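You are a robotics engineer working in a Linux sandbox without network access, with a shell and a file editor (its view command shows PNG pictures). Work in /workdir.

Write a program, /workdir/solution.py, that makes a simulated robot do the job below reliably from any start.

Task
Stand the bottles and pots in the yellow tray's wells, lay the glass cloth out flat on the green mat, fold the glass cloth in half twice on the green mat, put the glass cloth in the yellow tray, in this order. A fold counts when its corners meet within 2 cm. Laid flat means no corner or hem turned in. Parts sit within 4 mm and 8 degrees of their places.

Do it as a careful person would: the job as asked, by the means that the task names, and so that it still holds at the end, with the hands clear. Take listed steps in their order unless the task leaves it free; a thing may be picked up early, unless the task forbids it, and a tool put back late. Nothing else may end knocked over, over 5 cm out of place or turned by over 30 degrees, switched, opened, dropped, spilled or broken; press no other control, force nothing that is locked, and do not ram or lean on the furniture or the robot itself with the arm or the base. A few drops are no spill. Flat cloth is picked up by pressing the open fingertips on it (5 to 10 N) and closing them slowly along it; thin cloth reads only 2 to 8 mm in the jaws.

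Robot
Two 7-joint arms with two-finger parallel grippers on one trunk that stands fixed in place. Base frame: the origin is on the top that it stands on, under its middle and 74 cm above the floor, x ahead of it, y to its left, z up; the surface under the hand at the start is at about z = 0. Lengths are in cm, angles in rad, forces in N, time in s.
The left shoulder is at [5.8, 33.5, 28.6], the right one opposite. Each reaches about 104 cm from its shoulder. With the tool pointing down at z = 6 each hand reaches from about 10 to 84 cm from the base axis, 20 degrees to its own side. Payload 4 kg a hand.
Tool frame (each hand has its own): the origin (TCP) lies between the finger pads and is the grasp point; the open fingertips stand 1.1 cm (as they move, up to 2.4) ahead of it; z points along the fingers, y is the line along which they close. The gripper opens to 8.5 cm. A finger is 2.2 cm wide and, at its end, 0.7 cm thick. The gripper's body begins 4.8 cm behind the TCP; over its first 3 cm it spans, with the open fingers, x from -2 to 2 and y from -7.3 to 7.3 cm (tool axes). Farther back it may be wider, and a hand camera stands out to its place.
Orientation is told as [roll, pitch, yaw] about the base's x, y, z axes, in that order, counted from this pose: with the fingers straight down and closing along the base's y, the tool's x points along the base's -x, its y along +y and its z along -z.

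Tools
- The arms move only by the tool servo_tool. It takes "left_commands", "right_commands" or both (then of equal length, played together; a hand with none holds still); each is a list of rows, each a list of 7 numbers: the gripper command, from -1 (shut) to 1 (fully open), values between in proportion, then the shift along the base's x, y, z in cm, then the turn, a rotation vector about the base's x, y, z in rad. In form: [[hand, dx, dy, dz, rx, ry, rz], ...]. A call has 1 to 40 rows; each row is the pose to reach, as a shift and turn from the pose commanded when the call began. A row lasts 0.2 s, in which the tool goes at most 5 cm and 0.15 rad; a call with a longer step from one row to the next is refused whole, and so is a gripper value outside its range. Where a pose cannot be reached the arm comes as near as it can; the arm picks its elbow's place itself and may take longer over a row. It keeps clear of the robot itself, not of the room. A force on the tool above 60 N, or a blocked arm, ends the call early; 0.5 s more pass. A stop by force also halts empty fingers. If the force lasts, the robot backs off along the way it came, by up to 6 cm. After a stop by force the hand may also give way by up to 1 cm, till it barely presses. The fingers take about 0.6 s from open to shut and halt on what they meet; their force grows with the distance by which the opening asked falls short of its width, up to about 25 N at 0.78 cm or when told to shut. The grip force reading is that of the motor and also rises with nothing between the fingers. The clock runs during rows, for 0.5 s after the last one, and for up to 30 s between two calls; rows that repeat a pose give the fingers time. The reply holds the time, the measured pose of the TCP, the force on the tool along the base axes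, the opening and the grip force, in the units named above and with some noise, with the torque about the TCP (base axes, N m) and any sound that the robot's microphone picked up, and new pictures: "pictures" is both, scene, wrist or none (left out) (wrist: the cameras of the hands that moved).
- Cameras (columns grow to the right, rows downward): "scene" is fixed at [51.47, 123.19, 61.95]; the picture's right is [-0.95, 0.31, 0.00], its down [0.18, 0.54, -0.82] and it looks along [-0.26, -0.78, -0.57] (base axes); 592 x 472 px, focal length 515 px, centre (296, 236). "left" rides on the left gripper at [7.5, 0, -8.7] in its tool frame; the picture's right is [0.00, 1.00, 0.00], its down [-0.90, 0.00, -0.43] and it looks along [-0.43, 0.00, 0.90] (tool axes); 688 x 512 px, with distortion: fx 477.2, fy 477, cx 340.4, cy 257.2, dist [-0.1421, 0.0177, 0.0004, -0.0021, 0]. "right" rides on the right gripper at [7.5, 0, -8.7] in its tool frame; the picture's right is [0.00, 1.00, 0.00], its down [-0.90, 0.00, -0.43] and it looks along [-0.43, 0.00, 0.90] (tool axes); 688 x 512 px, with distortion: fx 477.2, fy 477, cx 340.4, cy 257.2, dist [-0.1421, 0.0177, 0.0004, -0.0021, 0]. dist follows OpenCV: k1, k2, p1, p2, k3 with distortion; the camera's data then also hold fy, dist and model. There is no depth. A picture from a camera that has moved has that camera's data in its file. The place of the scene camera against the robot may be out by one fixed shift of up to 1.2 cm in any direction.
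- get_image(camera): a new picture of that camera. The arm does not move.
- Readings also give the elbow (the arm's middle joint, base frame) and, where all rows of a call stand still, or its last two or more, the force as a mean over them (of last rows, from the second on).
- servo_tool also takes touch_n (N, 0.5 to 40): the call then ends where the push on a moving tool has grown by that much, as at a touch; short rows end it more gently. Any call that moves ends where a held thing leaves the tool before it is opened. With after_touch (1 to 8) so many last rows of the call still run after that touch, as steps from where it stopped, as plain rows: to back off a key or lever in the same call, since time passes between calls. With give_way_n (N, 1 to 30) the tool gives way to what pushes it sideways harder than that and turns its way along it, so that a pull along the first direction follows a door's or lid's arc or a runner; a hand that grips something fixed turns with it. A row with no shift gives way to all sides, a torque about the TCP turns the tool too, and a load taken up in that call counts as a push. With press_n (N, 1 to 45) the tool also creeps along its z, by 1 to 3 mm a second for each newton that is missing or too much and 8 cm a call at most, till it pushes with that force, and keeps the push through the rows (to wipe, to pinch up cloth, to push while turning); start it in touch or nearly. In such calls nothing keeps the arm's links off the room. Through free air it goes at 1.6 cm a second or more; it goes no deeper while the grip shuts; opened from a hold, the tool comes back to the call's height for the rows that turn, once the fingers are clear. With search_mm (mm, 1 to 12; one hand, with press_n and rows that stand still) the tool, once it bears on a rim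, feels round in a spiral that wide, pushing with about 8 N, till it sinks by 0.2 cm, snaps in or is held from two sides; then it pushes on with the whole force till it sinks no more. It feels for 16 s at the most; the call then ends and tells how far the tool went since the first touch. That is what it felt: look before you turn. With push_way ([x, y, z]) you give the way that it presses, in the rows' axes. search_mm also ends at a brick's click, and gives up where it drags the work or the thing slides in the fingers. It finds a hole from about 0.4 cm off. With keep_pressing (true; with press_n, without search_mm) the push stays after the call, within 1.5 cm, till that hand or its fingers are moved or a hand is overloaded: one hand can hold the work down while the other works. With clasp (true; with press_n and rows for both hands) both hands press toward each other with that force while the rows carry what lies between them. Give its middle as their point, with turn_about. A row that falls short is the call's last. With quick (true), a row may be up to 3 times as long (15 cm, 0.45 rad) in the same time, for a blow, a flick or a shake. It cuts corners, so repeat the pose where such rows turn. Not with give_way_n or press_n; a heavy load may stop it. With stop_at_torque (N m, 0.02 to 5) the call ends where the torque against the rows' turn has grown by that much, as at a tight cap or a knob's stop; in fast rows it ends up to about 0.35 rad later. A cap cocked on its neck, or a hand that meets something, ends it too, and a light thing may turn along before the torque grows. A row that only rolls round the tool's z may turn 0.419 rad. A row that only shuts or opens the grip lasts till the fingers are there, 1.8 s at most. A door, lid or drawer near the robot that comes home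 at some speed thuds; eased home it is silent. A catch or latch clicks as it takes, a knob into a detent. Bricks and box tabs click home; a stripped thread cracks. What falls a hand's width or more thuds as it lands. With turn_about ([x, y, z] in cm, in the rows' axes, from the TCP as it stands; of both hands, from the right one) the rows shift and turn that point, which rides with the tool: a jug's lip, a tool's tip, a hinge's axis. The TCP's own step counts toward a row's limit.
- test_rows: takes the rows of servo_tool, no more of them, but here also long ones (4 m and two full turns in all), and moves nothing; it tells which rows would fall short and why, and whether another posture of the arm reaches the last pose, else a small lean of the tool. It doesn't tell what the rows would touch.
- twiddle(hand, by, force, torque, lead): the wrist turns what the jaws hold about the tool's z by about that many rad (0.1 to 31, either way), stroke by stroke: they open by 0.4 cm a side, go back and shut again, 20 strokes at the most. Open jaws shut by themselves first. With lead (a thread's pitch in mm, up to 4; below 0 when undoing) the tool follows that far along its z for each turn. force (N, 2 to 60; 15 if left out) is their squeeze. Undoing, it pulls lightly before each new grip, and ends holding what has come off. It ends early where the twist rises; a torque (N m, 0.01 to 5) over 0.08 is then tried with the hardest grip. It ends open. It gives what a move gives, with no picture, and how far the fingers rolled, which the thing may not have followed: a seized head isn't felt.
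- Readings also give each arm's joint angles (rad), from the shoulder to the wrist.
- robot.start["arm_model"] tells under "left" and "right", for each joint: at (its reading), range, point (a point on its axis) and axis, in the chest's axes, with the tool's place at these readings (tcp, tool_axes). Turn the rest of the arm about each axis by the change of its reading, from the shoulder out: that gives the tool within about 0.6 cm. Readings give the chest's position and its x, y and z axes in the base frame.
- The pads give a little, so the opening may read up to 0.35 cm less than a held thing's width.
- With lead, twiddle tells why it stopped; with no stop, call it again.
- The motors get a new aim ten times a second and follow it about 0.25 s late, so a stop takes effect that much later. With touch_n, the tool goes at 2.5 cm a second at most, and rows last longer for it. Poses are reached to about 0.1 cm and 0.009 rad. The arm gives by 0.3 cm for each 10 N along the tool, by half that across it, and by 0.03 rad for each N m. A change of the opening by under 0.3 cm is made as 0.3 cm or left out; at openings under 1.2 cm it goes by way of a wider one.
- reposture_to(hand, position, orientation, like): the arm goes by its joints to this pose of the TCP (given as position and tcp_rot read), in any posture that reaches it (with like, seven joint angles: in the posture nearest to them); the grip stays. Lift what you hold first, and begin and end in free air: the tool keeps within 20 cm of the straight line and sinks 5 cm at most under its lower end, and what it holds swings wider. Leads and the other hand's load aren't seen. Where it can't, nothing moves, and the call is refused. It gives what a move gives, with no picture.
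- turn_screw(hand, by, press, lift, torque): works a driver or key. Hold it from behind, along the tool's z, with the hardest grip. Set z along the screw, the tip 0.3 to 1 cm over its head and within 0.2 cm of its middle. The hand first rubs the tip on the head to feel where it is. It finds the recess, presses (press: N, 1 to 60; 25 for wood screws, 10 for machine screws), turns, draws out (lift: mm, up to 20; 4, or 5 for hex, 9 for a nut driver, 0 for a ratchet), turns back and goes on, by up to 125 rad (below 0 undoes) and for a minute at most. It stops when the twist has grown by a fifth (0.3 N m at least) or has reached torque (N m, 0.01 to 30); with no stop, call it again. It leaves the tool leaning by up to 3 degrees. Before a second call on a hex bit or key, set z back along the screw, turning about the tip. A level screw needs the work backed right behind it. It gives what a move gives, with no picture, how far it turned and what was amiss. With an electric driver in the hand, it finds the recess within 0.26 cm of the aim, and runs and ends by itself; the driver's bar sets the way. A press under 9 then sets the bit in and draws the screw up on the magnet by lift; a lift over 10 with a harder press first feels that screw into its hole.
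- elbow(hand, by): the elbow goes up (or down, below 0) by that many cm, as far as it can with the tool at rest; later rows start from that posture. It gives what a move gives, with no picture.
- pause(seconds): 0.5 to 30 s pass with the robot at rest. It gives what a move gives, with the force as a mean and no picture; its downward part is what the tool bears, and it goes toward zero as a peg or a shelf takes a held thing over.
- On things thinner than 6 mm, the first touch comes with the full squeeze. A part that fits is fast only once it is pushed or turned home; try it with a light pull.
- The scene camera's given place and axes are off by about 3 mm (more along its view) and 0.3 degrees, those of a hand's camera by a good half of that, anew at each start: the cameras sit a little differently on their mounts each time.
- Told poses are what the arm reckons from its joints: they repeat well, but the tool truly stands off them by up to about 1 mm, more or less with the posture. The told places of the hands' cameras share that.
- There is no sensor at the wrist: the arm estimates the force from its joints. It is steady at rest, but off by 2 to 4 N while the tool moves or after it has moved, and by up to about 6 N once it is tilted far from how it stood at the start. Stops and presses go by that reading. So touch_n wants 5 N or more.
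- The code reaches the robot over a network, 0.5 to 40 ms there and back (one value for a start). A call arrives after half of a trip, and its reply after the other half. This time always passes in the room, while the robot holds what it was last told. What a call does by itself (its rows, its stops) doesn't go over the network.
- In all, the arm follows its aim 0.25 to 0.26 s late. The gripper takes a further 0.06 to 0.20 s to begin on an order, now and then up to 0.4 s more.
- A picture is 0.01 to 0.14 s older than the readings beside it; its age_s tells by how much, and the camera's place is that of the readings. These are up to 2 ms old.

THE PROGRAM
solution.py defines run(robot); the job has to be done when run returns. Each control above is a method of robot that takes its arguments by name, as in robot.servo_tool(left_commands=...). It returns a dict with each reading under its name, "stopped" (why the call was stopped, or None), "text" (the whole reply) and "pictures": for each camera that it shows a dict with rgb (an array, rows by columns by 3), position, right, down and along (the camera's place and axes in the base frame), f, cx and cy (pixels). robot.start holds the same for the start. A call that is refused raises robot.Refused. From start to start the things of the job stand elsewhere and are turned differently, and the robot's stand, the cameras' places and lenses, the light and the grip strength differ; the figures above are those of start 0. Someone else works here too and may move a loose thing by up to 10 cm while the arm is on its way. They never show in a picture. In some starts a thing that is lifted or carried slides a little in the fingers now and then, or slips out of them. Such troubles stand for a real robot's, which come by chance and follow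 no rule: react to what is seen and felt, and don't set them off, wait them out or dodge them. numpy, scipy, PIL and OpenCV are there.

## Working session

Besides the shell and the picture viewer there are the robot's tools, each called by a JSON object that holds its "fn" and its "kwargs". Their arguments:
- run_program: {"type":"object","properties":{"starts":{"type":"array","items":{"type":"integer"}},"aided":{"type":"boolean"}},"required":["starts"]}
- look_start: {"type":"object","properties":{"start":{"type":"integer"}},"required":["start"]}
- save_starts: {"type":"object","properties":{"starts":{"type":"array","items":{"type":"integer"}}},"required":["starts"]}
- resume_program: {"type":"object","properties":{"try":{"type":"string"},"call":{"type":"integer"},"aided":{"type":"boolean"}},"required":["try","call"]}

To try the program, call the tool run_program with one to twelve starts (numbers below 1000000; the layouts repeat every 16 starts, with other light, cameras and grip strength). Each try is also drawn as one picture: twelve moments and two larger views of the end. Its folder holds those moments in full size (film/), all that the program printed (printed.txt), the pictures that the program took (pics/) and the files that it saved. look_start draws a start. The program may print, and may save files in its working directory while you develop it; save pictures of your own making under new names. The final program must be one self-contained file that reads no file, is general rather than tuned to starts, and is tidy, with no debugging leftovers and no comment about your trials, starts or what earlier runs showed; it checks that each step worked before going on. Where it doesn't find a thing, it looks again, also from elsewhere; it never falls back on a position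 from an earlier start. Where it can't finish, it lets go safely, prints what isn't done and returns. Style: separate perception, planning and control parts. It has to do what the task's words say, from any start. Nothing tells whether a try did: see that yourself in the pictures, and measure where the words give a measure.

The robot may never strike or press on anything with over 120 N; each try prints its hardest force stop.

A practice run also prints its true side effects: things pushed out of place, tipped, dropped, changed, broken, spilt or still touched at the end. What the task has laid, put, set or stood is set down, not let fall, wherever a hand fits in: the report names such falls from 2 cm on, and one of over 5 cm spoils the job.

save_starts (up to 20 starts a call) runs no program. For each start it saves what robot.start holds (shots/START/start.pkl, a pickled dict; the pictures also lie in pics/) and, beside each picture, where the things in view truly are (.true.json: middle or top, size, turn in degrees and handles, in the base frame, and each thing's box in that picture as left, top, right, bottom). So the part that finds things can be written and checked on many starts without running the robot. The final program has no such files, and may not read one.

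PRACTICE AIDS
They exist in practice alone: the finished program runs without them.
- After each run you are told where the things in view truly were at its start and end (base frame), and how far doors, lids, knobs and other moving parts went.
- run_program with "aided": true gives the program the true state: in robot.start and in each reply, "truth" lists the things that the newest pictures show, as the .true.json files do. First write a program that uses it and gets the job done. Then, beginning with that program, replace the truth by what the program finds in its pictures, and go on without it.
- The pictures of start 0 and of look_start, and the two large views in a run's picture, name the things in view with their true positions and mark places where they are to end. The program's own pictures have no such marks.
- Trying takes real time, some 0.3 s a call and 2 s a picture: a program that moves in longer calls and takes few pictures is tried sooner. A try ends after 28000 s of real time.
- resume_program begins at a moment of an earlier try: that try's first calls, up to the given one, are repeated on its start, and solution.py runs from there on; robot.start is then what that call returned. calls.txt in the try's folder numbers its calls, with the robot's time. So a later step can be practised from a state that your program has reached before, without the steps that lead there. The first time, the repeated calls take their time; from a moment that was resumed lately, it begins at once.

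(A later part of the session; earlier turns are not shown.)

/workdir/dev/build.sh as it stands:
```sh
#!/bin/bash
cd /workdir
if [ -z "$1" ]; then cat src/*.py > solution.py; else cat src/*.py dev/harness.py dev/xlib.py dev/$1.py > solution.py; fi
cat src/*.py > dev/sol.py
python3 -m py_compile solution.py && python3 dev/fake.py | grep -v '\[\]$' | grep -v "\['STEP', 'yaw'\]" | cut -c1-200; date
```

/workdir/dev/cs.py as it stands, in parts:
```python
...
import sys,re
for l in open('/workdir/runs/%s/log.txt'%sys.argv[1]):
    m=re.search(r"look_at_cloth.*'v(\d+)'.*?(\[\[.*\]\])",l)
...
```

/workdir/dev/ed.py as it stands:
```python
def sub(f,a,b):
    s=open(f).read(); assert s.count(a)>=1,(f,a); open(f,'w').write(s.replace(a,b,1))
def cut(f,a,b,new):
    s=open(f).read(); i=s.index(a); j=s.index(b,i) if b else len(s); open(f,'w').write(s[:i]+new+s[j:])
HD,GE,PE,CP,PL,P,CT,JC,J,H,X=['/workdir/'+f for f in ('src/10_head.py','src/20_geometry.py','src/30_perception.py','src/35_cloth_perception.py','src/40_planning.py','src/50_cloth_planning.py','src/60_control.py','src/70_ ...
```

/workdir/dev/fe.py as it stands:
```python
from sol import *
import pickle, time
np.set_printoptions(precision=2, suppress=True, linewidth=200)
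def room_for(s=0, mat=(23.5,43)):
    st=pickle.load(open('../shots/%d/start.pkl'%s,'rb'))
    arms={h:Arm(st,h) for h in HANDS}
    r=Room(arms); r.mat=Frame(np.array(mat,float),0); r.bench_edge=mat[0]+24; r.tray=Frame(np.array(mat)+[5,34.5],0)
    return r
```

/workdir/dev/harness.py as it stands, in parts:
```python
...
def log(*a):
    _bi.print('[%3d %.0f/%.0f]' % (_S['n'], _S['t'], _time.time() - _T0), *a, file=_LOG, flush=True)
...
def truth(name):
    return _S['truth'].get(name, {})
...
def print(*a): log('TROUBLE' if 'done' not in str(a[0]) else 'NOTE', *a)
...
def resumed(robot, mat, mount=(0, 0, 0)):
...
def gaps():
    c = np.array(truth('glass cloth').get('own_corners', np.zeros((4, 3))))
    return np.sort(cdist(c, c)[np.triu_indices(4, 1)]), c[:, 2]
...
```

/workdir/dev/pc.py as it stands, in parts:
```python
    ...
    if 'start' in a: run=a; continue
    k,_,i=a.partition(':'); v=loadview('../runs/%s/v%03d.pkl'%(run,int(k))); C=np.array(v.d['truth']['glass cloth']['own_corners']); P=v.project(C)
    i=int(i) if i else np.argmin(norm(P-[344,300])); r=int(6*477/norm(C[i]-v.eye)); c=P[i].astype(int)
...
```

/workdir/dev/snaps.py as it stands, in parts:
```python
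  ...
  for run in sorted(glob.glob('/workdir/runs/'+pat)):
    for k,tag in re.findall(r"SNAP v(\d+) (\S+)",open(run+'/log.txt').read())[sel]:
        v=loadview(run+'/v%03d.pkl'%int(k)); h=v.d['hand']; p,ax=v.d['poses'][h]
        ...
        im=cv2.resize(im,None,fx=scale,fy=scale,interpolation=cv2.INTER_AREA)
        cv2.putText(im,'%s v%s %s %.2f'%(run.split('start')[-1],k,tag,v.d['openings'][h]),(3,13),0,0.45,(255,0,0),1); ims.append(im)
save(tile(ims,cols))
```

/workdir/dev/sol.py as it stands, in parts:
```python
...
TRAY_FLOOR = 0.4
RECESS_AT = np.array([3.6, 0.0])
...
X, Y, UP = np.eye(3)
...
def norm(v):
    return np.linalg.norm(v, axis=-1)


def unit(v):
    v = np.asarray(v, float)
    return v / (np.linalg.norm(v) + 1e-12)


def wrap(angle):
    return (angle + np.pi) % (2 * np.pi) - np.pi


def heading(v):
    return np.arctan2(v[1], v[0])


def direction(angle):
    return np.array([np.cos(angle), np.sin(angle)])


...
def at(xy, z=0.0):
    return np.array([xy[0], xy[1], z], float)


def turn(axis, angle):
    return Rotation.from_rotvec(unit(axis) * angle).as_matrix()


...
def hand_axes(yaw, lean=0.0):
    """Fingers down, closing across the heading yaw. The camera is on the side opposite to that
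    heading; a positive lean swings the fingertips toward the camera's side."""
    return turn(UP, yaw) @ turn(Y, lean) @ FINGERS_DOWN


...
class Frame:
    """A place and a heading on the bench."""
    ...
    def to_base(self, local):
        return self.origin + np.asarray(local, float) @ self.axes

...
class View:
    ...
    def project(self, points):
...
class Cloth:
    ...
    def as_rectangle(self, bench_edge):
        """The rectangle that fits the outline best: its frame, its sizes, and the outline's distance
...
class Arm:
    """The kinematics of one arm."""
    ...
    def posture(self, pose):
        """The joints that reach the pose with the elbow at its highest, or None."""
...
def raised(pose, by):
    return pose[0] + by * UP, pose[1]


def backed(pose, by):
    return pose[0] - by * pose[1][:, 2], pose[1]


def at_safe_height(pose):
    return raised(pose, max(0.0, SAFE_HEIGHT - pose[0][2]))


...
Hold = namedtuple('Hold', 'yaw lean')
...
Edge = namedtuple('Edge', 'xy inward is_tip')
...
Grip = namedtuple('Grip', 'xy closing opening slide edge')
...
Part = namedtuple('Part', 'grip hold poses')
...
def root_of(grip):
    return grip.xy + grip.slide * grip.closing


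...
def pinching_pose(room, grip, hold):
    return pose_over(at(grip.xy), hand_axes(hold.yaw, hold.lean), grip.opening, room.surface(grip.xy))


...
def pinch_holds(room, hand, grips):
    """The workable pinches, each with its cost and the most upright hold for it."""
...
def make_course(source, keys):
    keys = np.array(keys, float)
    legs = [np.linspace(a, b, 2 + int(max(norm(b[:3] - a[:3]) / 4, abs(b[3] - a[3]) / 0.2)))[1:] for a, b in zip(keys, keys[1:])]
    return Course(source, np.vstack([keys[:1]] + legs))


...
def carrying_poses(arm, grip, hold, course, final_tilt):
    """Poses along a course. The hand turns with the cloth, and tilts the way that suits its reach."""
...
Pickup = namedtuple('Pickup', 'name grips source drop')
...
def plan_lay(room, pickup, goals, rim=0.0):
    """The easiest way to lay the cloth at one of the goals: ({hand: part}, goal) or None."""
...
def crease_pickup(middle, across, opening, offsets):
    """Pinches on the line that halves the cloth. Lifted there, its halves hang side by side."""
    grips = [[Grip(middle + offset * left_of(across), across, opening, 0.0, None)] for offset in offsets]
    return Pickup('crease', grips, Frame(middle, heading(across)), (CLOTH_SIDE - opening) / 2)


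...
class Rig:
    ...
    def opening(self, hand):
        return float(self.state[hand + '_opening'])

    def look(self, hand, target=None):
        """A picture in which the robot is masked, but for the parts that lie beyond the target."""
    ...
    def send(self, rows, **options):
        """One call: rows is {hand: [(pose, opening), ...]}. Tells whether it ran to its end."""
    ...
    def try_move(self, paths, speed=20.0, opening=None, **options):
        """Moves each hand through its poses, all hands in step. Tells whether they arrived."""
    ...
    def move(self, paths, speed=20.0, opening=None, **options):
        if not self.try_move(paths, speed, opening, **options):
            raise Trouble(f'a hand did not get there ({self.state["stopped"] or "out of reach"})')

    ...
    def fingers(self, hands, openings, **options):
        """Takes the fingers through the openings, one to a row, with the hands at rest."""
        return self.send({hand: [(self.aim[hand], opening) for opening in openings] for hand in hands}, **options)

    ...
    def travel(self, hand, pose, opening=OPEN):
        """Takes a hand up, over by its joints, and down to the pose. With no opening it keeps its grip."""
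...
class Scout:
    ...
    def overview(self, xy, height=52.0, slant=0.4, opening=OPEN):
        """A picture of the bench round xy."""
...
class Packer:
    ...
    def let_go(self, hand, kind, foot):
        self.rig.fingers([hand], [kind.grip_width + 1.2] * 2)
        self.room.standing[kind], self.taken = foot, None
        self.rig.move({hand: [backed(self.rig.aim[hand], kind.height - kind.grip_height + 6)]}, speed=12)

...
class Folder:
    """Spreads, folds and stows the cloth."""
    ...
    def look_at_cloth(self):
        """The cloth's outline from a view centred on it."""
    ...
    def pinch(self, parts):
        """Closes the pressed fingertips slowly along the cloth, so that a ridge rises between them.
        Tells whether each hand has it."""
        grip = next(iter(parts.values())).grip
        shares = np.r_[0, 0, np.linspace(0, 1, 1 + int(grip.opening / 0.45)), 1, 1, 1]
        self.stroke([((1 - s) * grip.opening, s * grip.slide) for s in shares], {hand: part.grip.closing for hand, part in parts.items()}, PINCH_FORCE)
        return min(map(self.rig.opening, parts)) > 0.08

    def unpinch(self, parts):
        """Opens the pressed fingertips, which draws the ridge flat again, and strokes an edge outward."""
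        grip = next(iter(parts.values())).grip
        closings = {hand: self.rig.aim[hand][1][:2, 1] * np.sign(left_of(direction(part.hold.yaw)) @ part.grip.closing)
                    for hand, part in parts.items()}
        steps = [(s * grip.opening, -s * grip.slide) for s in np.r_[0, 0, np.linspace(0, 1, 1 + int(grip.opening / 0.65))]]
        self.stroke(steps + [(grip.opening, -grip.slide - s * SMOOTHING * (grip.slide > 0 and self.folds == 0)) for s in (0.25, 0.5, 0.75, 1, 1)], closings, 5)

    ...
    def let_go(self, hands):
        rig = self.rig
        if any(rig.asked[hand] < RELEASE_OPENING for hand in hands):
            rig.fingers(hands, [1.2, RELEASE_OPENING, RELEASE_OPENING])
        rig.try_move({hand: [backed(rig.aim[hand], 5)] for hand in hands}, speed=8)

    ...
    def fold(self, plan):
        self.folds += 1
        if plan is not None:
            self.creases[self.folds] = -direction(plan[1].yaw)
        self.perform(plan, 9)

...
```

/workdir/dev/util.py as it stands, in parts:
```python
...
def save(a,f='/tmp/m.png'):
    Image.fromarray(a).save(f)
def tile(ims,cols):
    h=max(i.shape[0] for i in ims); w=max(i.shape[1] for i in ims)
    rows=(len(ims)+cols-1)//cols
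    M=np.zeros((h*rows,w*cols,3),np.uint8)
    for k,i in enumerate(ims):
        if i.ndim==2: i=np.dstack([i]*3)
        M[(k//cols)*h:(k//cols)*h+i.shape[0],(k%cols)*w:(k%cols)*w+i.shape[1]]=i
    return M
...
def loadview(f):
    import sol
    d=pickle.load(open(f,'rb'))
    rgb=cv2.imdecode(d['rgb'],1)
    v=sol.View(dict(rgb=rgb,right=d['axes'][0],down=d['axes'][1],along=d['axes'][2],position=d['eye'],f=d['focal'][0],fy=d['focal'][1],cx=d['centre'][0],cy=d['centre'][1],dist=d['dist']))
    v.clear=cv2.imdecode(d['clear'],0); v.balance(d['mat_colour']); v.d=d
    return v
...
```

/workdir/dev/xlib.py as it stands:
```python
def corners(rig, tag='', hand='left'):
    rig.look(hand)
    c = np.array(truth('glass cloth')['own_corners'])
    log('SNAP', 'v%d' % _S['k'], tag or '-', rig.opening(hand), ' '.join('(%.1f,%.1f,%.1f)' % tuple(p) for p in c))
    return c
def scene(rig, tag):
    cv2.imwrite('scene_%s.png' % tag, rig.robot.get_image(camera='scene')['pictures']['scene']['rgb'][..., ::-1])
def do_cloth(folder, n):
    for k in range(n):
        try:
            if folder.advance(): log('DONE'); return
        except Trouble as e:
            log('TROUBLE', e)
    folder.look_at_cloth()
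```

```bash
cd /workdir; grep -A4 "PICKUP packet True" runs/02[67]*/log.txt | grep "PINCH\|PICKUP" | cut -c1-150
cat >> dev/xlib.py <<'E'
def variant(n, name='q'):
    import random
    try:
        p = '/workdir/dev/queue_' + name
        k = len(open(p).read()); open(p, 'a').write('x'); log('NOTE queue', k)
    except Exception as e:
        k = random.SystemRandom().randrange(n); log('NOTE random', k, e)
    return k % n
def side_camera(rig, xy=(36, 5), yaw=np.pi / 2, z=12):
    axes = np.column_stack([UP, np.cross(at(direction(yaw)), UP), at(direction(yaw))])
    rig.travel('right', (at(xy, z), axes))
def state(rig, tag, hand='right'):
    rig.look(hand); c = np.array(truth('glass cloth')['own_corners'])
    log('SNAP', 'v%d' % _S['k'], tag, '%.2f' % rig.opening('left'), 'gap %.1f' % gaps()[0][-1], ' '.join('(%.1f,%.1f,%.1f)' % tuple(p) for p in c))
def filmed(f, every):
    follow = f.follow
    def g(paths, speed):
        n = len(next(iter(paths.values())))
        marks = sorted(set([int(round(s * n)) for s in every] + [0, n]))
        for a, b in zip(marks, marks[1:]):
            follow({h: p[a:b] for h, p in paths.items()}, speed); state(f.rig, 'way%d' % b)
    f.follow = g
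E
cat > dev/x6.py <<'E'
def run(robot):
    try:
        if robot.start['time'] > 700: packet_tests(robot)
        else: strip_tests(robot)
    except Exception: log(_tb.format_exc())
def strip_tests(robot):
    scout = resumed(robot, (23.5, 43), (-0.2, 0.17, -0.3)); f = Folder(scout); rig, room = f.rig, f.room
    variant(3)
    f.expected = np.array([33, 38.]); cloth = f.look_at_cloth(); shape = cloth.as_rectangle(room.bench_edge)
    side_camera(rig); f.folds = 1; filmed(f, (0.15, 0.3, 0.45, 0.55, 0.65, 0.75, 0.85))
    along = shape.frame.axes[np.argmax(shape.size)]; across = along * -np.sign(along[1])
    pickup = crease_pickup(shape.frame.origin, across, 8.0, [0.0])
    f.fold(plan_lay(room, pickup, [Frame(np.array([34, 48.]), -np.pi / 2)]))
    state(rig, 'laid'); f.look_at_cloth()
def packet_tests(robot):
    global PINCH_FORCE
    scout = resumed(robot, (23.5, 38), (0.1, 0.03, -0.09)); f = Folder(scout); rig, room = f.rig, f.room
    variant(3)
    f.expected = np.array([33, 38.]); f.folds = 2
    cloth = f.look_at_cloth(); shape = cloth.as_rectangle(room.bench_edge); side_camera(rig, (36, 0))
    ax, ay = shape.frame.axes
    for tag, where, closing, force in (('midx', (0, 0), ax, 8), ('midy', (0, 0), ay, 8), ('midx15', (0, 0), ax, 16), ('corner', (5.6, 5.6), unit(ax - ay), 8)):
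        PINCH_FORCE = force
        _, grip, hold = next(pinch_holds(room, 'left', [Grip(shape.frame.to_base(where), closing, 8.0, 0.0, None)]))
        parts = {'left': Part(grip, hold, [])}; down = pinching_pose(room, grip, hold)
        rig.travel('left', raised(down, 4), 8.0); rig.try_move({'left': [raised(down, 0.8)]}, speed=5, touch_n=8)
        f.pinch(parts); state(rig, tag + '-pinched'); state(rig, tag + '-pinched', 'left')
        low = rig.aim['left']
        if rig.opening('left') > 0.65:
            rig.move({'left': [raised(low, 8)]}, speed=8); state(rig, tag + '-up'); rig.move({'left': [raised(low, 0.5)]}, speed=6); state(rig, tag + '-down')
        f.unpinch(parts); rig.move({'left': [raised(rig.aim['left'], 5)]}, speed=8); state(rig, tag + '-open'); state(rig, tag + '-open', 'left')
E
: > dev/queue_q; dev/build.sh x6
```

```text
runs/026_start2/log.txt:[296 636/1008] PICKUP packet True [array([34.05, 47.51])] F([32.89 85.08] -1.592) 0.1s
runs/026_start2/log.txt-[306 657/1051] PINCH [0.25]
runs/027_start0/log.txt:[348 721/1169] PICKUP packet True [array([34.22, 49.62])] F([32.17 85.67] -1.573) 0.1s
runs/027_start0/log.txt-[356 743/1231] PINCH [0.8]
runs/027_start1/log.txt:[386 796/1383] PICKUP packet True [array([34.  , 43.72])] F([31.95 79.97] -1.580) 0.1s
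runs/027_start1/log.txt-[393 812/1431] PINCH [0.62]
runs/027_start8/log.txt:[329 703/1186] PICKUP packet True [array([34.02, 40.27])] F([32.43 75.38] -1.558) 0.1s
runs/027_start8/log.txt-[337 720/1220] PINCH [0.25]
unused: ['do_cloth', 'scene']
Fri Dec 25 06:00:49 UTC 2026
```

{"fn": "resume_program", "kwargs": {"try": "027_start6", "call": 329, "aided": true}}

```text
start 6: the program ran to its end; ended at 723 s after 45 calls; force stops 1, the hardest at 60 N; side effects: none; picture: runs/029_start6/film.png
truly, at the start (base frame, cm): resin bottle middle [7.4, 14.0, 4.1], turned 112.0 degrees; hardener bottle middle [6.4, 67.8, 3.3], turned 112.0 degrees; pigment pot middle [17.8, 3.7, 2.1], turned 85.0 degrees; gel coat pot middle [1.9, 78.7, 2.4], turned -9.0 degrees; glass cloth middle [33.0, 5.2, 1.7], its own corners [[26.0, 0.7, 1.6], [27.7, 9.6, 0.1], [26.6, 16.2, 1.0], [47.1, -1.3, 0.1]], 34% lying open; green mat top [23.5, 43.0, 0.3], turned -90.0 degrees; yellow tray top [32.1, 77.5, 0.4], turned -90.0 degrees; shackle pack middle [28.5, -15.0, 0.8], turned 5.0 degrees; brown mailer right inner wall middle [32.0, -26.6, 0.2], turned to 0.0 degrees (shut 90.0, open 0.0)
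truly, at the end (base frame, cm): resin bottle middle [17.7, 69.6, 4.5], turned -98.0 degrees; hardener bottle middle [17.7, 74.5, 3.7], turned 97.0 degrees; pigment pot middle [17.6, 79.0, 2.5], turned -125.0 degrees; gel coat pot middle [17.7, 84.9, 2.8], turned -24.0 degrees; glass cloth middle [34.4, 43.2, 0.9], its own corners [[28.6, 34.6, 0.4], [28.6, 35.3, 0.9], [27.0, 36.0, 0.4], [27.8, 35.3, 0.5]], 26% lying open; green mat top [23.5, 43.0, 0.3], turned -90.0 degrees; yellow tray top [32.1, 77.5, 0.4], turned -90.0 degrees; brown mailer front wall middle [40.5, -46.0, 0.2], turned to 0.0 degrees (shut 90.0, open 0.0); brown mailer middle [32.0, -46.0, 0.2], turned 90.0 degrees; brown mailer right front ear middle [40.4, -34.6, 0.2], turned to -0.0 degrees (shut 90.0, open 0.0); brown mailer left front ear middle [40.4, -57.4, 0.2], turned to -0.0 degrees (shut 90.0, open 0.0); brown mailer right outer wall middle [32.0, -33.5, 0.2], turned to -0.0 degrees (shut 90.0, open 0.0); brown mailer back wall middle [23.4, -46.0, 0.2], turned to -0.0 degrees (shut 90.0, open 0.0); brown mailer left outer wall middle [32.0, -58.5, 0.2], turned to -0.0 degrees (shut 90.0, open 0.0); brown mailer right wall top middle [32.0, -30.0, 0.2], turned to 0.0 degrees (shut 90.0, open 0.0); brown mailer right back ear middle [23.6, -34.6, 0.2], turned to 0.0 degrees (shut 90.0, open 0.0)
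truly, parts that move: brown mailer right inner wall turns from 90 (shut) to 0 (open) degrees: 0 at the start, 0 to 0 on the way, 0 at the end; brown mailer right front ear turns from 90 (shut) to 0 (open) degrees: -0 at the start, -0 to -0 on the way, -0 at the end; brown mailer right outer wall turns from 90 (shut) to 0 (open) degrees: -0 at the start, -0 to -0 on the way, -0 at the end; brown mailer front wall turns from 90 (shut) to 0 (open) degrees: 0 at the start, 0 to 0 on the way, 0 at the end; brown mailer right back ear turns from 90 (shut) to 0 (open) degrees: 0 at the start, 0 to 0 on the way, 0 at the end; brown mailer right lid wing turns from 90 (shut) to 0 (open) degrees: 0 at the start, 0 to 0 on the way, 0 at the end; brown mailer lid turns from 90 (shut) to 0 (open) degrees: -0 at the start, -0 to -0 on the way, -0 at the end; brown mailer left front ear turns from 90 (shut) to 0 (open) degrees: -0 at the start, -0 to -0 on the way, -0 at the end
```

{"fn": "resume_program", "kwargs": {"try": "027_start1", "call": 383, "aided": true}}

```text
start 1: the program ran to its end; ended at 919 s after 66 calls; force stops 0; side effects: none; picture: runs/030_start1/film.png
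truly, at the start (base frame, cm): resin bottle middle [14.8, 6.8, 4.1], turned -178.0 degrees; hardener bottle middle [5.7, 73.2, 3.3], turned -74.0 degrees; pigment pot middle [15.4, 0.3, 2.1], turned -79.0 degrees; gel coat pot middle [3.6, 65.6, 2.4], turned -173.0 degrees; glass cloth middle [33.6, 1.9, 2.0], its own corners [[30.5, -3.0, 1.8], [30.4, 8.2, 1.0], [27.1, 5.4, 2.8], [44.3, -7.6, 0.2]], 25% lying open; green mat top [23.5, 38.0, 0.3], turned -90.0 degrees; yellow tray top [32.1, 72.5, 0.4], turned -90.0 degrees; yellow tray middle [28.5, 72.5, 1.2], turned 90.0 degrees; shackle pack middle [28.5, -20.0, 0.8], turned 5.0 degrees
truly, at the end (base frame, cm): resin bottle middle [17.4, 64.2, 4.5], turned -16.0 degrees; hardener bottle middle [17.6, 69.2, 3.7], turned -89.0 degrees; pigment pot middle [17.6, 73.6, 2.5], turned 63.0 degrees; gel coat pot middle [17.7, 79.5, 2.8], turned 171.0 degrees; glass cloth middle [32.4, 35.8, 1.4], its own corners [[28.7, 29.1, 0.4], [26.3, 28.0, 0.4], [26.1, 28.1, 0.4], [27.8, 31.4, 0.4]], 22% lying open; green mat top [23.5, 38.0, 0.3], turned -90.0 degrees; yellow tray top [31.9, 71.9, 0.4], turned -91.0 degrees; shackle pack middle [28.5, -20.0, 0.8], turned 5.0 degrees; yellow tray middle [28.3, 72.0, 1.2], turned 89.0 degrees
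```

```bash
cd /workdir; for r in runs/029* runs/030*; do echo $r; cut -c1-260 $r/log.txt; done
```

```text
runs/029_start6
[  0 650/917] BEGUN
[  0 650/917] NOTE queue 0
[  2 651/920] look_at_cloth () -> cloth ('v1', 498, 4, '(F([33.33 38.86] 0.021), [15.69 31.84], 0.58, [0.76 0.49 0.24 0.23])', (0.49, [[26.5, 22.8, 0.4], [26.3, 23.5, 0.5], [25.4, 54.4, 0.5], [25.5, 54.2, 0.4]]))
[  8 667/932] PICKUP crease True [array([33.33, 38.86])] F([34. 48.] -1.571) 0.1s
[  8 667/932] PERFORM {'left': ('[33.33 38.86]', '(-3.12, 0.00)', '[34.   49.13  3.87]', '[ 0.   -0.48]')}
[ 11 671/935] look_closely () -> [0. 0.] v2
[ 14 681/958] PINCH [0.36]
[ 17 683/972] SNAP v3 way2 0.36 gap 18.7 (27.7,28.7,0.4) (27.6,29.5,0.5) (24.6,47.1,0.5) (24.8,46.9,0.4)
[ 19 685/981] SNAP v4 way5 0.36 gap 5.7 (28.7,35.0,2.6) (27.4,31.5,4.2) (25.1,36.5,2.7) (25.7,34.7,2.5)
[ 21 687/987] SNAP v5 way7 0.36 gap 5.5 (29.5,27.5,2.5) (28.1,24.1,3.9) (25.7,28.9,2.6) (26.3,27.2,2.4)
[ 23 689/992] SNAP v6 way9 0.36 gap 4.7 (29.1,29.7,0.4) (27.8,27.3,1.7) (25.6,31.3,0.5) (26.3,29.0,0.6)
[ 25 690/997] SNAP v7 way10 0.36 gap 3.8 (29.1,29.7,0.4) (27.6,28.5,1.3) (25.6,31.3,0.4) (26.1,29.7,0.5)
[ 27 691/1003] SNAP v8 way12 0.36 gap 3.5 (28.1,31.5,0.4) (27.3,30.1,1.6) (25.2,32.6,0.4) (25.9,31.7,0.6)
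[ 29 693/1009] SNAP v9 way14 0.36 gap 2.3 (27.4,32.0,0.4) (27.2,32.7,0.7) (25.8,33.7,0.4) (26.5,32.9,0.5)
[ 31 694/1016] SNAP v10 way16 0.36 gap 2.2 (28.8,35.0,0.4) (28.7,35.8,0.9) (27.0,36.2,0.4) (27.8,35.5,0.5)
[ 34 702/1035] SNAP v11 laid 2.36 gap 2.1 (28.6,34.6,0.4) (28.6,35.3,0.9) (27.0,36.0,0.4) (27.8,35.3,0.5)
[ 45 723/1050] look_at_cloth () -> cloth ('v12', 252, 2, '(F([34.37 43.48] 0.112), [15.98 15.99], 0.87, [0.91 0.8  1.11 0.23])', (0.26, [[28.6, 34.6, 0.4], [28.6, 35.3, 0.9], [27.0, 36.0, 0.4], [27.8, 35.3, 0.5]]))
runs/030_start1
[  0 788/980] BEGUN
[  0 788/980] NOTE queue 1
[  2 789/983] look_at_cloth () -> cloth ('v1', 260, 4, '(F([34.18 36.22] -0.055), [16.15 16.14], 0.39, [0.48 0.51 0.23 0.08])', (0.26, [[25.8, 30.1, 0.7], [26.6, 29.7, 0.6], [25.8, 29.8, 0.8], [25.4, 30.7, 0.4]]))
[ 13 822/1029] PINCH [1.17]
[ 14 822/1030] SNAP v2 midx-pinched 1.17 gap 1.6 (27.5,30.1,0.8) (28.5,30.0,0.6) (28.0,30.9,1.8) (27.2,30.6,0.4)
[ 15 822/1032] SNAP v3 midx-pinched 1.17 gap 1.6 (27.5,30.1,0.8) (28.5,30.0,0.6) (28.0,30.9,1.8) (27.2,30.6,0.4)
[ 17 824/1040] SNAP v4 midx-up 1.05 gap 4.0 (31.8,29.8,1.9) (31.5,29.7,4.8) (30.5,30.2,4.7) (32.3,30.6,1.2)
[ 19 826/1051] SNAP v5 midx-down 1.05 gap 2.6 (27.3,30.1,0.7) (29.1,29.8,0.7) (28.6,30.0,1.1) (29.0,32.1,0.4)
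[ 22 833/1074] SNAP v6 midx-open 8.03 gap 3.1 (24.4,30.1,0.8) (25.9,29.7,0.4) (25.4,29.7,1.0) (26.6,32.2,0.4)
[ 23 833/1075] SNAP v7 midx-open 8.03 gap 3.1 (24.4,30.1,0.8) (25.9,29.7,0.4) (25.4,29.7,1.0) (26.6,32.2,0.4)
[ 29 848/1111] PINCH [1.17]
[ 30 848/1112] SNAP v8 midy-pinched 1.17 gap 2.7 (26.0,30.8,0.6) (27.5,31.2,0.5) (27.1,30.7,0.6) (27.4,33.1,0.4)
[ 31 848/1114] SNAP v9 midy-pinched 1.17 gap 2.7 (26.0,30.8,0.6) (27.5,31.2,0.5) (27.1,30.7,0.6) (27.4,33.1,0.4)
[ 33 850/1122] SNAP v10 midy-up 0.94 gap 2.2 (26.2,31.8,5.2) (27.3,32.7,5.0) (26.6,32.2,5.3) (27.5,33.5,5.6)
[ 35 852/1131] SNAP v11 midy-down 0.94 gap 2.8 (27.3,30.3,0.9) (28.2,31.0,0.6) (28.0,30.2,2.0) (28.8,32.3,0.4)
[ 38 863/1178] SNAP v12 midy-open 8.00 gap 4.2 (27.7,29.5,0.4) (26.4,29.3,0.4) (25.9,29.2,0.4) (29.2,31.8,0.4)
[ 39 863/1178] SNAP v13 midy-open 8.00 gap 4.2 (27.7,29.5,0.4) (26.4,29.3,0.4) (25.9,29.2,0.4) (29.2,31.8,0.4)
[ 44 874/1193]   . servo_tool stopped in row 4 (left hand): the force on the tool changed by as much as was asked; the comman  [34.28, 36.19, 3.11] [36.02, -0.01, 12.01]
[ 45 881/1224] PINCH [1.36]
[ 46 881/1225] SNAP v14 midx15-pinched 1.36 gap 4.5 (30.4,29.3,0.4) (29.4,28.4,0.4) (28.7,28.7,0.6) (31.8,31.9,0.4)
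[ 47 881/1226] SNAP v15 midx15-pinched 1.36 gap 4.5 (30.4,29.3,0.4) (29.4,28.4,0.4) (28.7,28.7,0.6) (31.8,31.9,0.4)
[ 49 882/1234] SNAP v16 midx15-up 1.25 gap 3.7 (32.7,30.3,4.5) (31.6,28.6,4.9) (30.3,28.4,5.8) (31.4,31.9,5.2)
[ 51 884/1243] SNAP v17 midx15-down 1.25 gap 3.5 (32.3,29.4,0.5) (30.1,28.2,0.4) (29.5,28.4,0.4) (31.0,31.6,0.4)
[ 54 893/1268] SNAP v18 midx15-open 8.00 gap 3.7 (28.6,29.2,0.4) (26.0,28.3,0.4) (25.6,28.6,0.4) (27.8,31.5,0.4)
[ 55 893/1269] SNAP v19 midx15-open 8.00 gap 3.7 (28.6,29.2,0.4) (26.0,28.3,0.4) (25.6,28.6,0.4) (27.8,31.5,0.4)
[ 60 912/1293] PINCH [0.2]
[ 61 912/1295] SNAP v20 corner-pinched 0.20 gap 3.7 (28.7,29.1,0.4) (26.3,28.1,0.4) (26.2,28.2,0.4) (27.8,31.5,0.4)
[ 62 912/1296] SNAP v21 corner-pinched 0.20 gap 3.7 (28.7,29.1,0.4) (26.3,28.1,0.4) (26.2,28.2,0.4) (27.8,31.5,0.4)
[ 65 919/1306] SNAP v22 corner-open 8.00 gap 3.7 (28.7,29.1,0.4) (26.3,28.0,0.4) (26.1,28.1,0.4) (27.8,31.4,0.4)
[ 66 919/1307] SNAP v23 corner-open 8.00 gap 3.7 (28.7,29.1,0.4) (26.3,28.0,0.4) (26.1,28.1,0.4) (27.8,31.4,0.4)
```

```bash
cd /workdir/dev; cat > sv.py <<'E'
"""sv.py cols size run[:a,b]...: crops round the cloth of every SNAP, with true corners"""
from util import *
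from fe import *
import sys,re
cols,S=int(sys.argv[1]),int(sys.argv[2]); ims=[]
for pat in sys.argv[3:]:
  sel=slice(None)
  if ':' in pat: pat,sel=pat.split(':'); sel=slice(*[int(a) if a else None for a in sel.split(',')])
  for run in sorted(glob.glob('/workdir/runs/'+pat+'*')):
    for k,tag in re.findall(r"SNAP v(\d+) (\S+)",open(run+'/log.txt').read())[sel]:
        v=loadview(run+'/v%03d.pkl'%int(k)); t=v.d['truth']['glass cloth']; C=np.array(t['own_corners']); M=np.array(t['centre'])
        c=v.project(M).astype(int); r=int(min(256,13*477/norm(M-v.eye))); c=np.clip(c,[r,r*3//4],[688-r,512-r*3//4])
        im=np.clip(255*(v.rgb/255.)**1.8*1.05,0,255).astype(np.uint8)
        for j,p in enumerate(v.project(C)): cv2.drawMarker(im,tuple(int(x) for x in p),(255,0,0),cv2.MARKER_CROSS,6,1)
        im=cv2.resize(im[c[1]-r*3//4:c[1]+r*3//4,c[0]-r:c[0]+r],(S,S*3//4),interpolation=cv2.INTER_AREA)
        cv2.putText(im,'%s v%s %s'%(run.split('/')[-1][:3],k,tag),(3,13),0,0.45,(255,0,0),1); ims.append(im)
save(tile(ims,cols))
E
python3 sv.py 3 400 029
```

```text
(no output)
```

View /tmp/m.png

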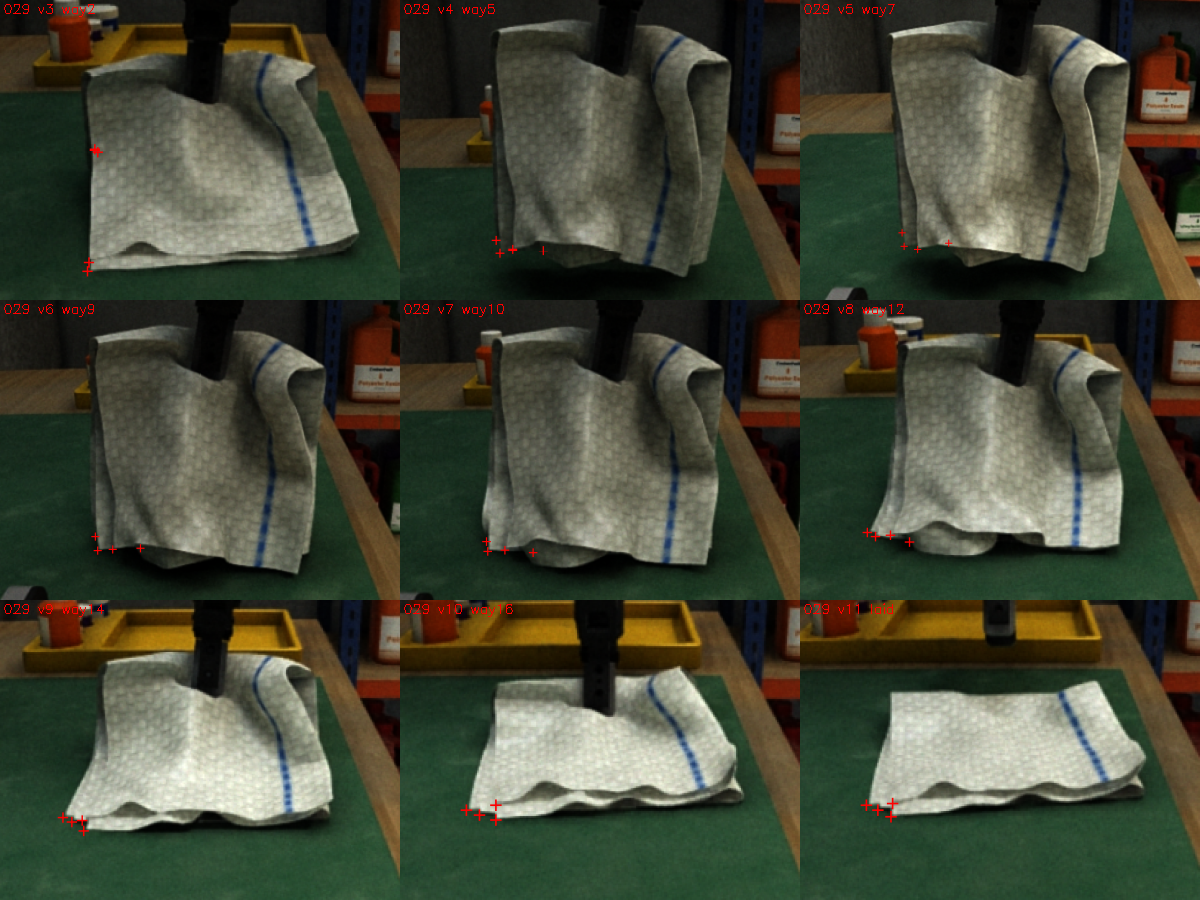

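```bash
cd /workdir/dev; python3 sv.py 4 330 030:0,12
```

```text
(no output)
```

View /tmp/m.png

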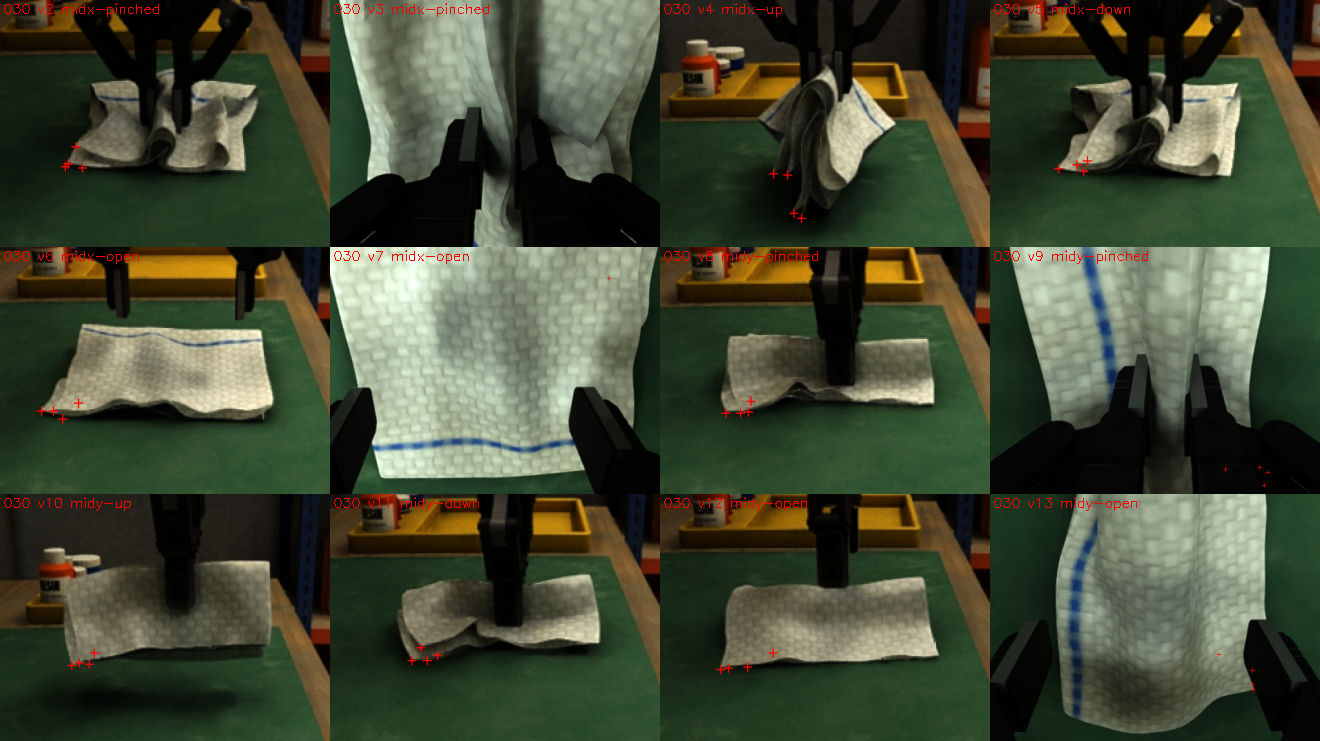

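```bash
cd /workdir; cat > dev/x7.py <<'E'
def run(robot):
    try: packet_tests(robot)
    except Exception: log(_tb.format_exc())
def into_tray(f, parts, source, drop, depth, unpinch):
    """lay from the present grip; depth: how far the source's origin lies inside the packet's edge"""
    rig, room = f.rig, f.room; part = parts['left']
    pickup = Pickup('packet', ([part.grip],), source, drop)
    yaw = room.tray.yaw - np.pi / 2
    goal = Frame(room.tray.to_base(RECESS_AT) - (8.1 - depth) * direction(yaw), yaw)
    ahead = direction(yaw); swing = wrap(yaw - source.yaw); high = drop + 5.5; D = 5
    keys = [(*source.origin, 0, 0), (*source.origin, 3, 0), (*(source.origin + 0.4 * drop * direction(source.yaw)), 0.8 * drop, 0), (*(source.origin + 0.7 * drop * direction(source.yaw)), high, 0)]
    keys += [(*(goal.origin + w * ahead), z, swing) for w, z in [(drop + D, high), (drop + D - 1, drop + 1.5), (drop, drop - 1), (drop - 4, drop - 4)] + [(3, 4), (0, TRAY_FLOOR + 0.7)]]
    course = make_course(source, keys)
    poses = carrying_poses(room.arms['left'], part.grip, part.hold, course, (0.0 if unpinch else 0.5) * ahead)
    filmed(f, (0.2, 0.4, 0.7, 0.85)); f.follow({'left': poses}, 9)
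    if unpinch: f.unpinch(parts)
    f.let_go(['left']); state(rig, 'laid'); state(rig, 'laid', 'left')
    f.scout.overview(room.tray.origin, 40, 0.2); state(rig, 'over', 'left')
def take(f, grip, force=8):
    global PINCH_FORCE
    rig, room = f.rig, f.room; PINCH_FORCE = force
    _, grip, hold = next(pinch_holds(room, 'left', [grip]))
    parts = {'left': Part(grip, hold, [])}; down = pinching_pose(room, grip, hold)
    rig.travel('left', raised(down, 4), grip.opening); rig.try_move({'left': [raised(down, 0.6)]}, speed=5, touch_n=8)
    return parts
def packet_tests(robot):
    scout = resumed(robot, (23.5, 38), (0.1, 0.03, -0.09)); f = Folder(scout); rig, room = f.rig, f.room
    room.tray = Frame(np.array([28.3, 71.95]), -0.012)
    k = variant(4); f.folds = 2
    centre = Frame(np.array([33.59, 36.82]), -0.06); ax, ay = centre.axes
    side_camera(rig, (62, 8), 2.2, 14)
    if k in (0, 1):
        opening, margin = ((6.0, -0.9), (8.0, 1.0))[k]
        edge = Edge(centre.to_base((0, 8.1)), -ay, False)
        grip = Grip(edge.xy + (margin + opening / 2) * edge.inward, edge.inward, opening, opening / 2, edge)
        parts = take(f, grip); state(rig, 'ready', 'left'); f.pinch(parts); state(rig, 'pinched'); state(rig, 'pinched', 'left')
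        into_tray(f, parts, Frame(root_of(grip), heading(-ay)), 16.2 - opening - margin, opening + margin, True)
    if k == 2:
        grip = Grip(centre.origin, ay, 8.0, 0, None)
        parts = take(f, grip); f.pinch(parts); state(rig, 'pinched'); low = rig.aim['left']
        goal = at(room.tray.to_base(RECESS_AT), low[0][2] + 0.4), turn(UP, 0.05) @ low[1]
        rig.move({'left': [raised(low, 10), raised(goal, 10)]}, speed=10); state(rig, 'up')
        rig.move({'left': [goal]}, speed=5); state(rig, 'down', 'left')
        f.unpinch(parts); f.let_go(['left']); state(rig, 'laid', 'left'); f.scout.overview(room.tray.origin, 40, 0.2); state(rig, 'over', 'left')
    if k == 3:
        grip = Grip(centre.origin, ay, 8.0, 0, None); parts = take(f, grip); start = rig.aim['left']
        goal = np.array([47.5 + 3.5 - 8.1, 35.0])
        rows = [((start[0] + s * at(goal - centre.origin), turn(UP, 0.06 * s) @ start[1]), 8.0) for s in np.r_[0, 0, 0, 0, np.linspace(0, 1, 12), 1]]
        rig.send({'left': rows}, press_n=4, push_way=[0, 0, -1]); rig.move({'left': [raised(rig.aim['left'], 6)]}, speed=10); state(rig, 'slid')
        axes = turn(Y, 0.9) @ hand_axes(np.pi / 2); P = np.array([47.9, 35.0, 0.3])
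        pose = P - 2.4 * axes[:, 2], axes
        rig.travel('left', backed(pose, 7), 7.5); rig.try_move({'left': [pose]}, speed=5, touch_n=8); state(rig, 'ready')
        rig.fingers(['left'], np.r_[np.linspace(7.5, 0, 12), 0, 0]); state(rig, 'gripped')
        hold = Hold(np.pi / 2, 0.0); grip = Grip(P[:2], -X[:2], 0.0, 0.0, None)
        up = (np.array([45, 35, 6]) - 2.4 * axes[:, 2], axes); rig.move({'left': [up]}, speed=6)
        follow = f.follow; f.follow = lambda paths, speed: follow({'left': [p for p in paths['left'] if p[0][2] > 9 or p[0][1] > 50] or [rig.aim['left']]}, speed)
        into_tray(f, {'left': Part(grip, hold, [])}, Frame(P[:2], np.pi), 13.0, 3.2, False)
E
: > dev/queue_q; dev/build.sh x7; cd dev; python3 - <<'E'
from sol import *
import pickle
st=pickle.load(open('../shots/1/start.pkl','rb')); a=Arm(st,'left'); r=Arm(st,'right')
for th in (0.7,0.8,0.9,1.0,1.1):
  for yaw in (np.pi/2,-np.pi/2):
    axes = turn(Y, th) @ hand_axes(yaw); P = np.array([47.9, 35.0, 0.3]); pose = P - 2.4 * axes[:, 2], axes
    print(th,axes[:,2].round(2),[None if j is None else j.round(2) for j in (a.posture(pose),a.posture(backed(pose,7)),a.posture(at_safe_height(backed(pose,7))))])
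yaw=2.2;axes = np.column_stack([UP, np.cross(at(direction(yaw)), UP), at(direction(yaw))])
for xy in ((62,8),(55,10),(52,8)): print(r.posture((at(xy,14),axes)),r.posture((at(xy,20),axes)))
E
```

```text
unused: ['do_cloth', 'scene']
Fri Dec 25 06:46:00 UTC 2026
0.7 [-0.64  0.   -0.76] [array([-0.03,  1.17,  0.  ,  1.07,  0.02,  1.61,  1.6 ]), array([-0.03,  1.2 ,  0.  ,  0.79,  0.02,  1.85,  1.6 ]), None]
0.7 [-0.64  0.   -0.76] [array([-0.03,  1.17,  0.  ,  1.07,  0.02,  1.61, -1.54]), array([-0.03,  1.2 ,  0.  ,  0.79,  0.02,  1.85, -1.54]), None]
0.8 [-0.72  0.   -0.7 ] [array([-0.03,  1.26,  0.  ,  0.92,  0.02,  1.76,  1.6 ]), None, None]
0.8 [-0.72  0.   -0.7 ] [array([-0.03,  1.26,  0.  ,  0.92,  0.02,  1.76, -1.54]), None, None]
0.9 [-0.78  0.   -0.62] [array([-0.03,  1.36,  0.  ,  0.75,  0.03,  1.93,  1.6 ]), None, None]
0.9 [-0.78  0.   -0.62] [array([-0.03,  1.36,  0.  ,  0.75,  0.03,  1.93, -1.54]), None, None]
1.0 [-0.84  0.   -0.54] [None, None, None]
1.0 [-0.84  0.   -0.54] [None, None, None]
1.1 [-0.89  0.   -0.45] [None, None, None]
1.1 [-0.89  0.   -0.45] [None, None, None]
None None
[ 2.59930299e-01  1.55571186e+00  7.56621978e-05  5.21873771e-01
 -1.38503559e+00  1.89198927e+00  2.10774338e+00] [ 2.59932116e-01  1.43075125e+00  7.21179376e-05  6.19396214e-01
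 -1.39409497e+00  1.89692872e+00  2.07927390e+00]
[ 2.42326451e-01  1.44670788e+00  9.40244011e-05  8.06550994e-01
 -1.31919241e+00  1.86805541e+00  2.29111708e+00] [ 2.42330295e-01  1.32962060e+00  8.65218110e-05  8.77116175e-01
 -1.33330672e+00  1.87931429e+00  2.24382247e+00]
```

```bash
cd /workdir/dev; python3 - <<'E'
from ed import *
F='/workdir/dev/x7.py'
sub(F,"side_camera(rig, (62, 8), 2.2, 14)","side_camera(rig, (52, 9), 2.0, 12)")
sub(F,"axes = turn(Y, 0.9) @ hand_axes(np.pi / 2)","axes = turn(Y, 0.8) @ hand_axes(np.pi / 2)")
sub(F,"rig.travel('left', backed(pose, 7), 7.5);","rig.travel('left', (at(P, 14), turn(Y, 0.3) @ hand_axes(np.pi / 2)), 7.5); rig.move({'left': [backed(pose, 4)]}, speed=8);")
E
./build.sh x7
```

```text
unused: ['do_cloth', 'scene']
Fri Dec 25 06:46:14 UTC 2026
```

{"fn": "resume_program", "kwargs": {"try": "027_start1", "call": 383, "aided": true}}

```text
start 1: the program ran to its end; ended at 846 s after 34 calls; force stops 0; side effects: none; picture: runs/031_start1/film.png
truly, at the start (base frame, cm): resin bottle middle [14.8, 6.8, 4.1], turned -178.0 degrees; hardener bottle middle [5.7, 73.2, 3.3], turned -74.0 degrees; pigment pot middle [15.4, 0.3, 2.1], turned -79.0 degrees; gel coat pot middle [3.6, 65.6, 2.4], turned -173.0 degrees; glass cloth middle [33.6, 1.9, 2.0], its own corners [[30.5, -3.0, 1.8], [30.4, 8.2, 1.0], [27.1, 5.4, 2.8], [44.3, -7.6, 0.2]], 25% lying open; green mat top [23.5, 38.0, 0.3], turned -90.0 degrees; yellow tray top [32.1, 72.5, 0.4], turned -90.0 degrees; yellow tray middle [28.5, 72.5, 1.2], turned 90.0 degrees; shackle pack middle [28.5, -20.0, 0.8], turned 5.0 degrees
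truly, at the end (base frame, cm): resin bottle middle [17.5, 64.3, 4.5], turned -15.0 degrees; hardener bottle middle [17.6, 69.3, 3.7], turned -89.0 degrees; pigment pot middle [17.6, 73.7, 2.5], turned 63.0 degrees; gel coat pot middle [17.6, 79.5, 2.8], turned 171.0 degrees; glass cloth middle [32.0, 71.2, 0.9], its own corners [[23.9, 64.3, 0.9], [25.1, 63.8, 0.8], [24.7, 63.8, 1.0], [24.0, 63.8, 0.5]], 25% lying open; green mat top [23.5, 38.0, 0.3], turned -90.0 degrees; yellow tray top [31.9, 72.2, 0.4], turned -90.0 degrees; yellow tray middle [28.3, 72.2, 1.2], turned 90.0 degrees; shackle pack middle [28.5, -20.0, 0.8], turned 5.0 degrees
truly, parts that move: brown mailer right front ear turns from 90 (shut) to 0 (open) degrees: -0 at the start, -0 to -0 on the way, -0 at the end; brown mailer front wall turns from 90 (shut) to 0 (open) degrees: 0 at the start, 0 to 0 on the way, 0 at the end; brown mailer right outer wall turns from 90 (shut) to 0 (open) degrees: -0 at the start, -0 to -0 on the way, -0 at the end; brown mailer right wall top turns from 90 (shut) to 0 (open) degrees: 0 at the start, 0 to 0 on the way, 0 at the end; brown mailer right inner wall turns from 90 (shut) to 0 (open) degrees: 0 at the start, 0 to 0 on the way, 0 at the end; brown mailer right back ear turns from 90 (shut) to 0 (open) degrees: 0 at the start, 0 to 0 on the way, 0 at the end; brown mailer back wall turns from 90 (shut) to 0 (open) degrees: -0 at the start, -0 to -0 on the way, -0 at the end; brown mailer left front ear turns from 90 (shut) to 0 (open) degrees: -0 at the start, -0 to -0 on the way, -0 at the end
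```

```bash
cd /workdir; for r in runs/031*; do echo $r; cut -c1-200 $r/log.txt; done; cd dev; python3 sv.py 4 330 031
```

```text
runs/031_start1
[  0 788/0] BEGUN
[  0 788/0] NOTE queue 0
[ 10 809/15] SNAP v1 ready 6.04 gap 1.6 (25.8,30.1,0.7) (26.6,29.7,0.6) (25.8,29.8,0.8) (25.4,30.7,0.4)
[ 11 814/30] PINCH [0.66]
[ 12 814/32] SNAP v2 pinched 0.66 gap 1.5 (26.0,29.7,0.8) (26.8,29.2,0.6) (26.1,29.4,0.8) (25.7,30.2,0.4)
[ 13 814/33] SNAP v3 pinched 0.66 gap 1.5 (26.0,29.7,0.8) (26.8,29.2,0.6) (26.1,29.4,0.8) (25.7,30.2,0.4)
[ 15 817/47] SNAP v4 way5 0.66 gap 1.8 (24.5,31.9,3.9) (25.5,31.4,3.9) (24.3,31.8,4.4) (24.7,32.8,3.1)
[ 17 820/57] SNAP v5 way9 0.66 gap 1.7 (24.4,42.7,6.1) (25.4,42.3,6.2) (24.2,42.4,6.6) (24.6,43.6,5.4)
[ 19 824/76] SNAP v6 way16 0.66 gap 1.3 (24.3,58.8,1.1) (25.5,58.9,0.6) (24.5,58.7,0.8) (24.8,58.6,0.5)
[ 21 826/89] SNAP v7 way20 0.66 gap 1.7 (23.9,62.4,1.7) (25.3,61.8,2.5) (24.8,61.8,2.7) (24.1,62.1,1.8)
[ 23 828/99] SNAP v8 way23 0.66 gap 1.4 (23.9,64.3,1.0) (25.2,63.7,0.8) (24.7,63.6,1.0) (24.0,63.7,0.5)
[ 26 833/117] SNAP v9 laid 6.08 gap 1.3 (23.9,64.3,0.9) (25.1,63.8,0.8) (24.7,63.8,1.0) (24.0,63.8,0.5)
[ 27 833/119] SNAP v10 laid 6.08 gap 1.3 (23.9,64.3,0.9) (25.1,63.8,0.8) (24.7,63.8,1.0) (24.0,63.8,0.5)
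[ 34 846/128] SNAP v12 over 8.50 gap 1.3 (23.9,64.3,0.9) (25.1,63.8,0.8) (24.7,63.8,1.0) (24.0,63.8,0.5)
```

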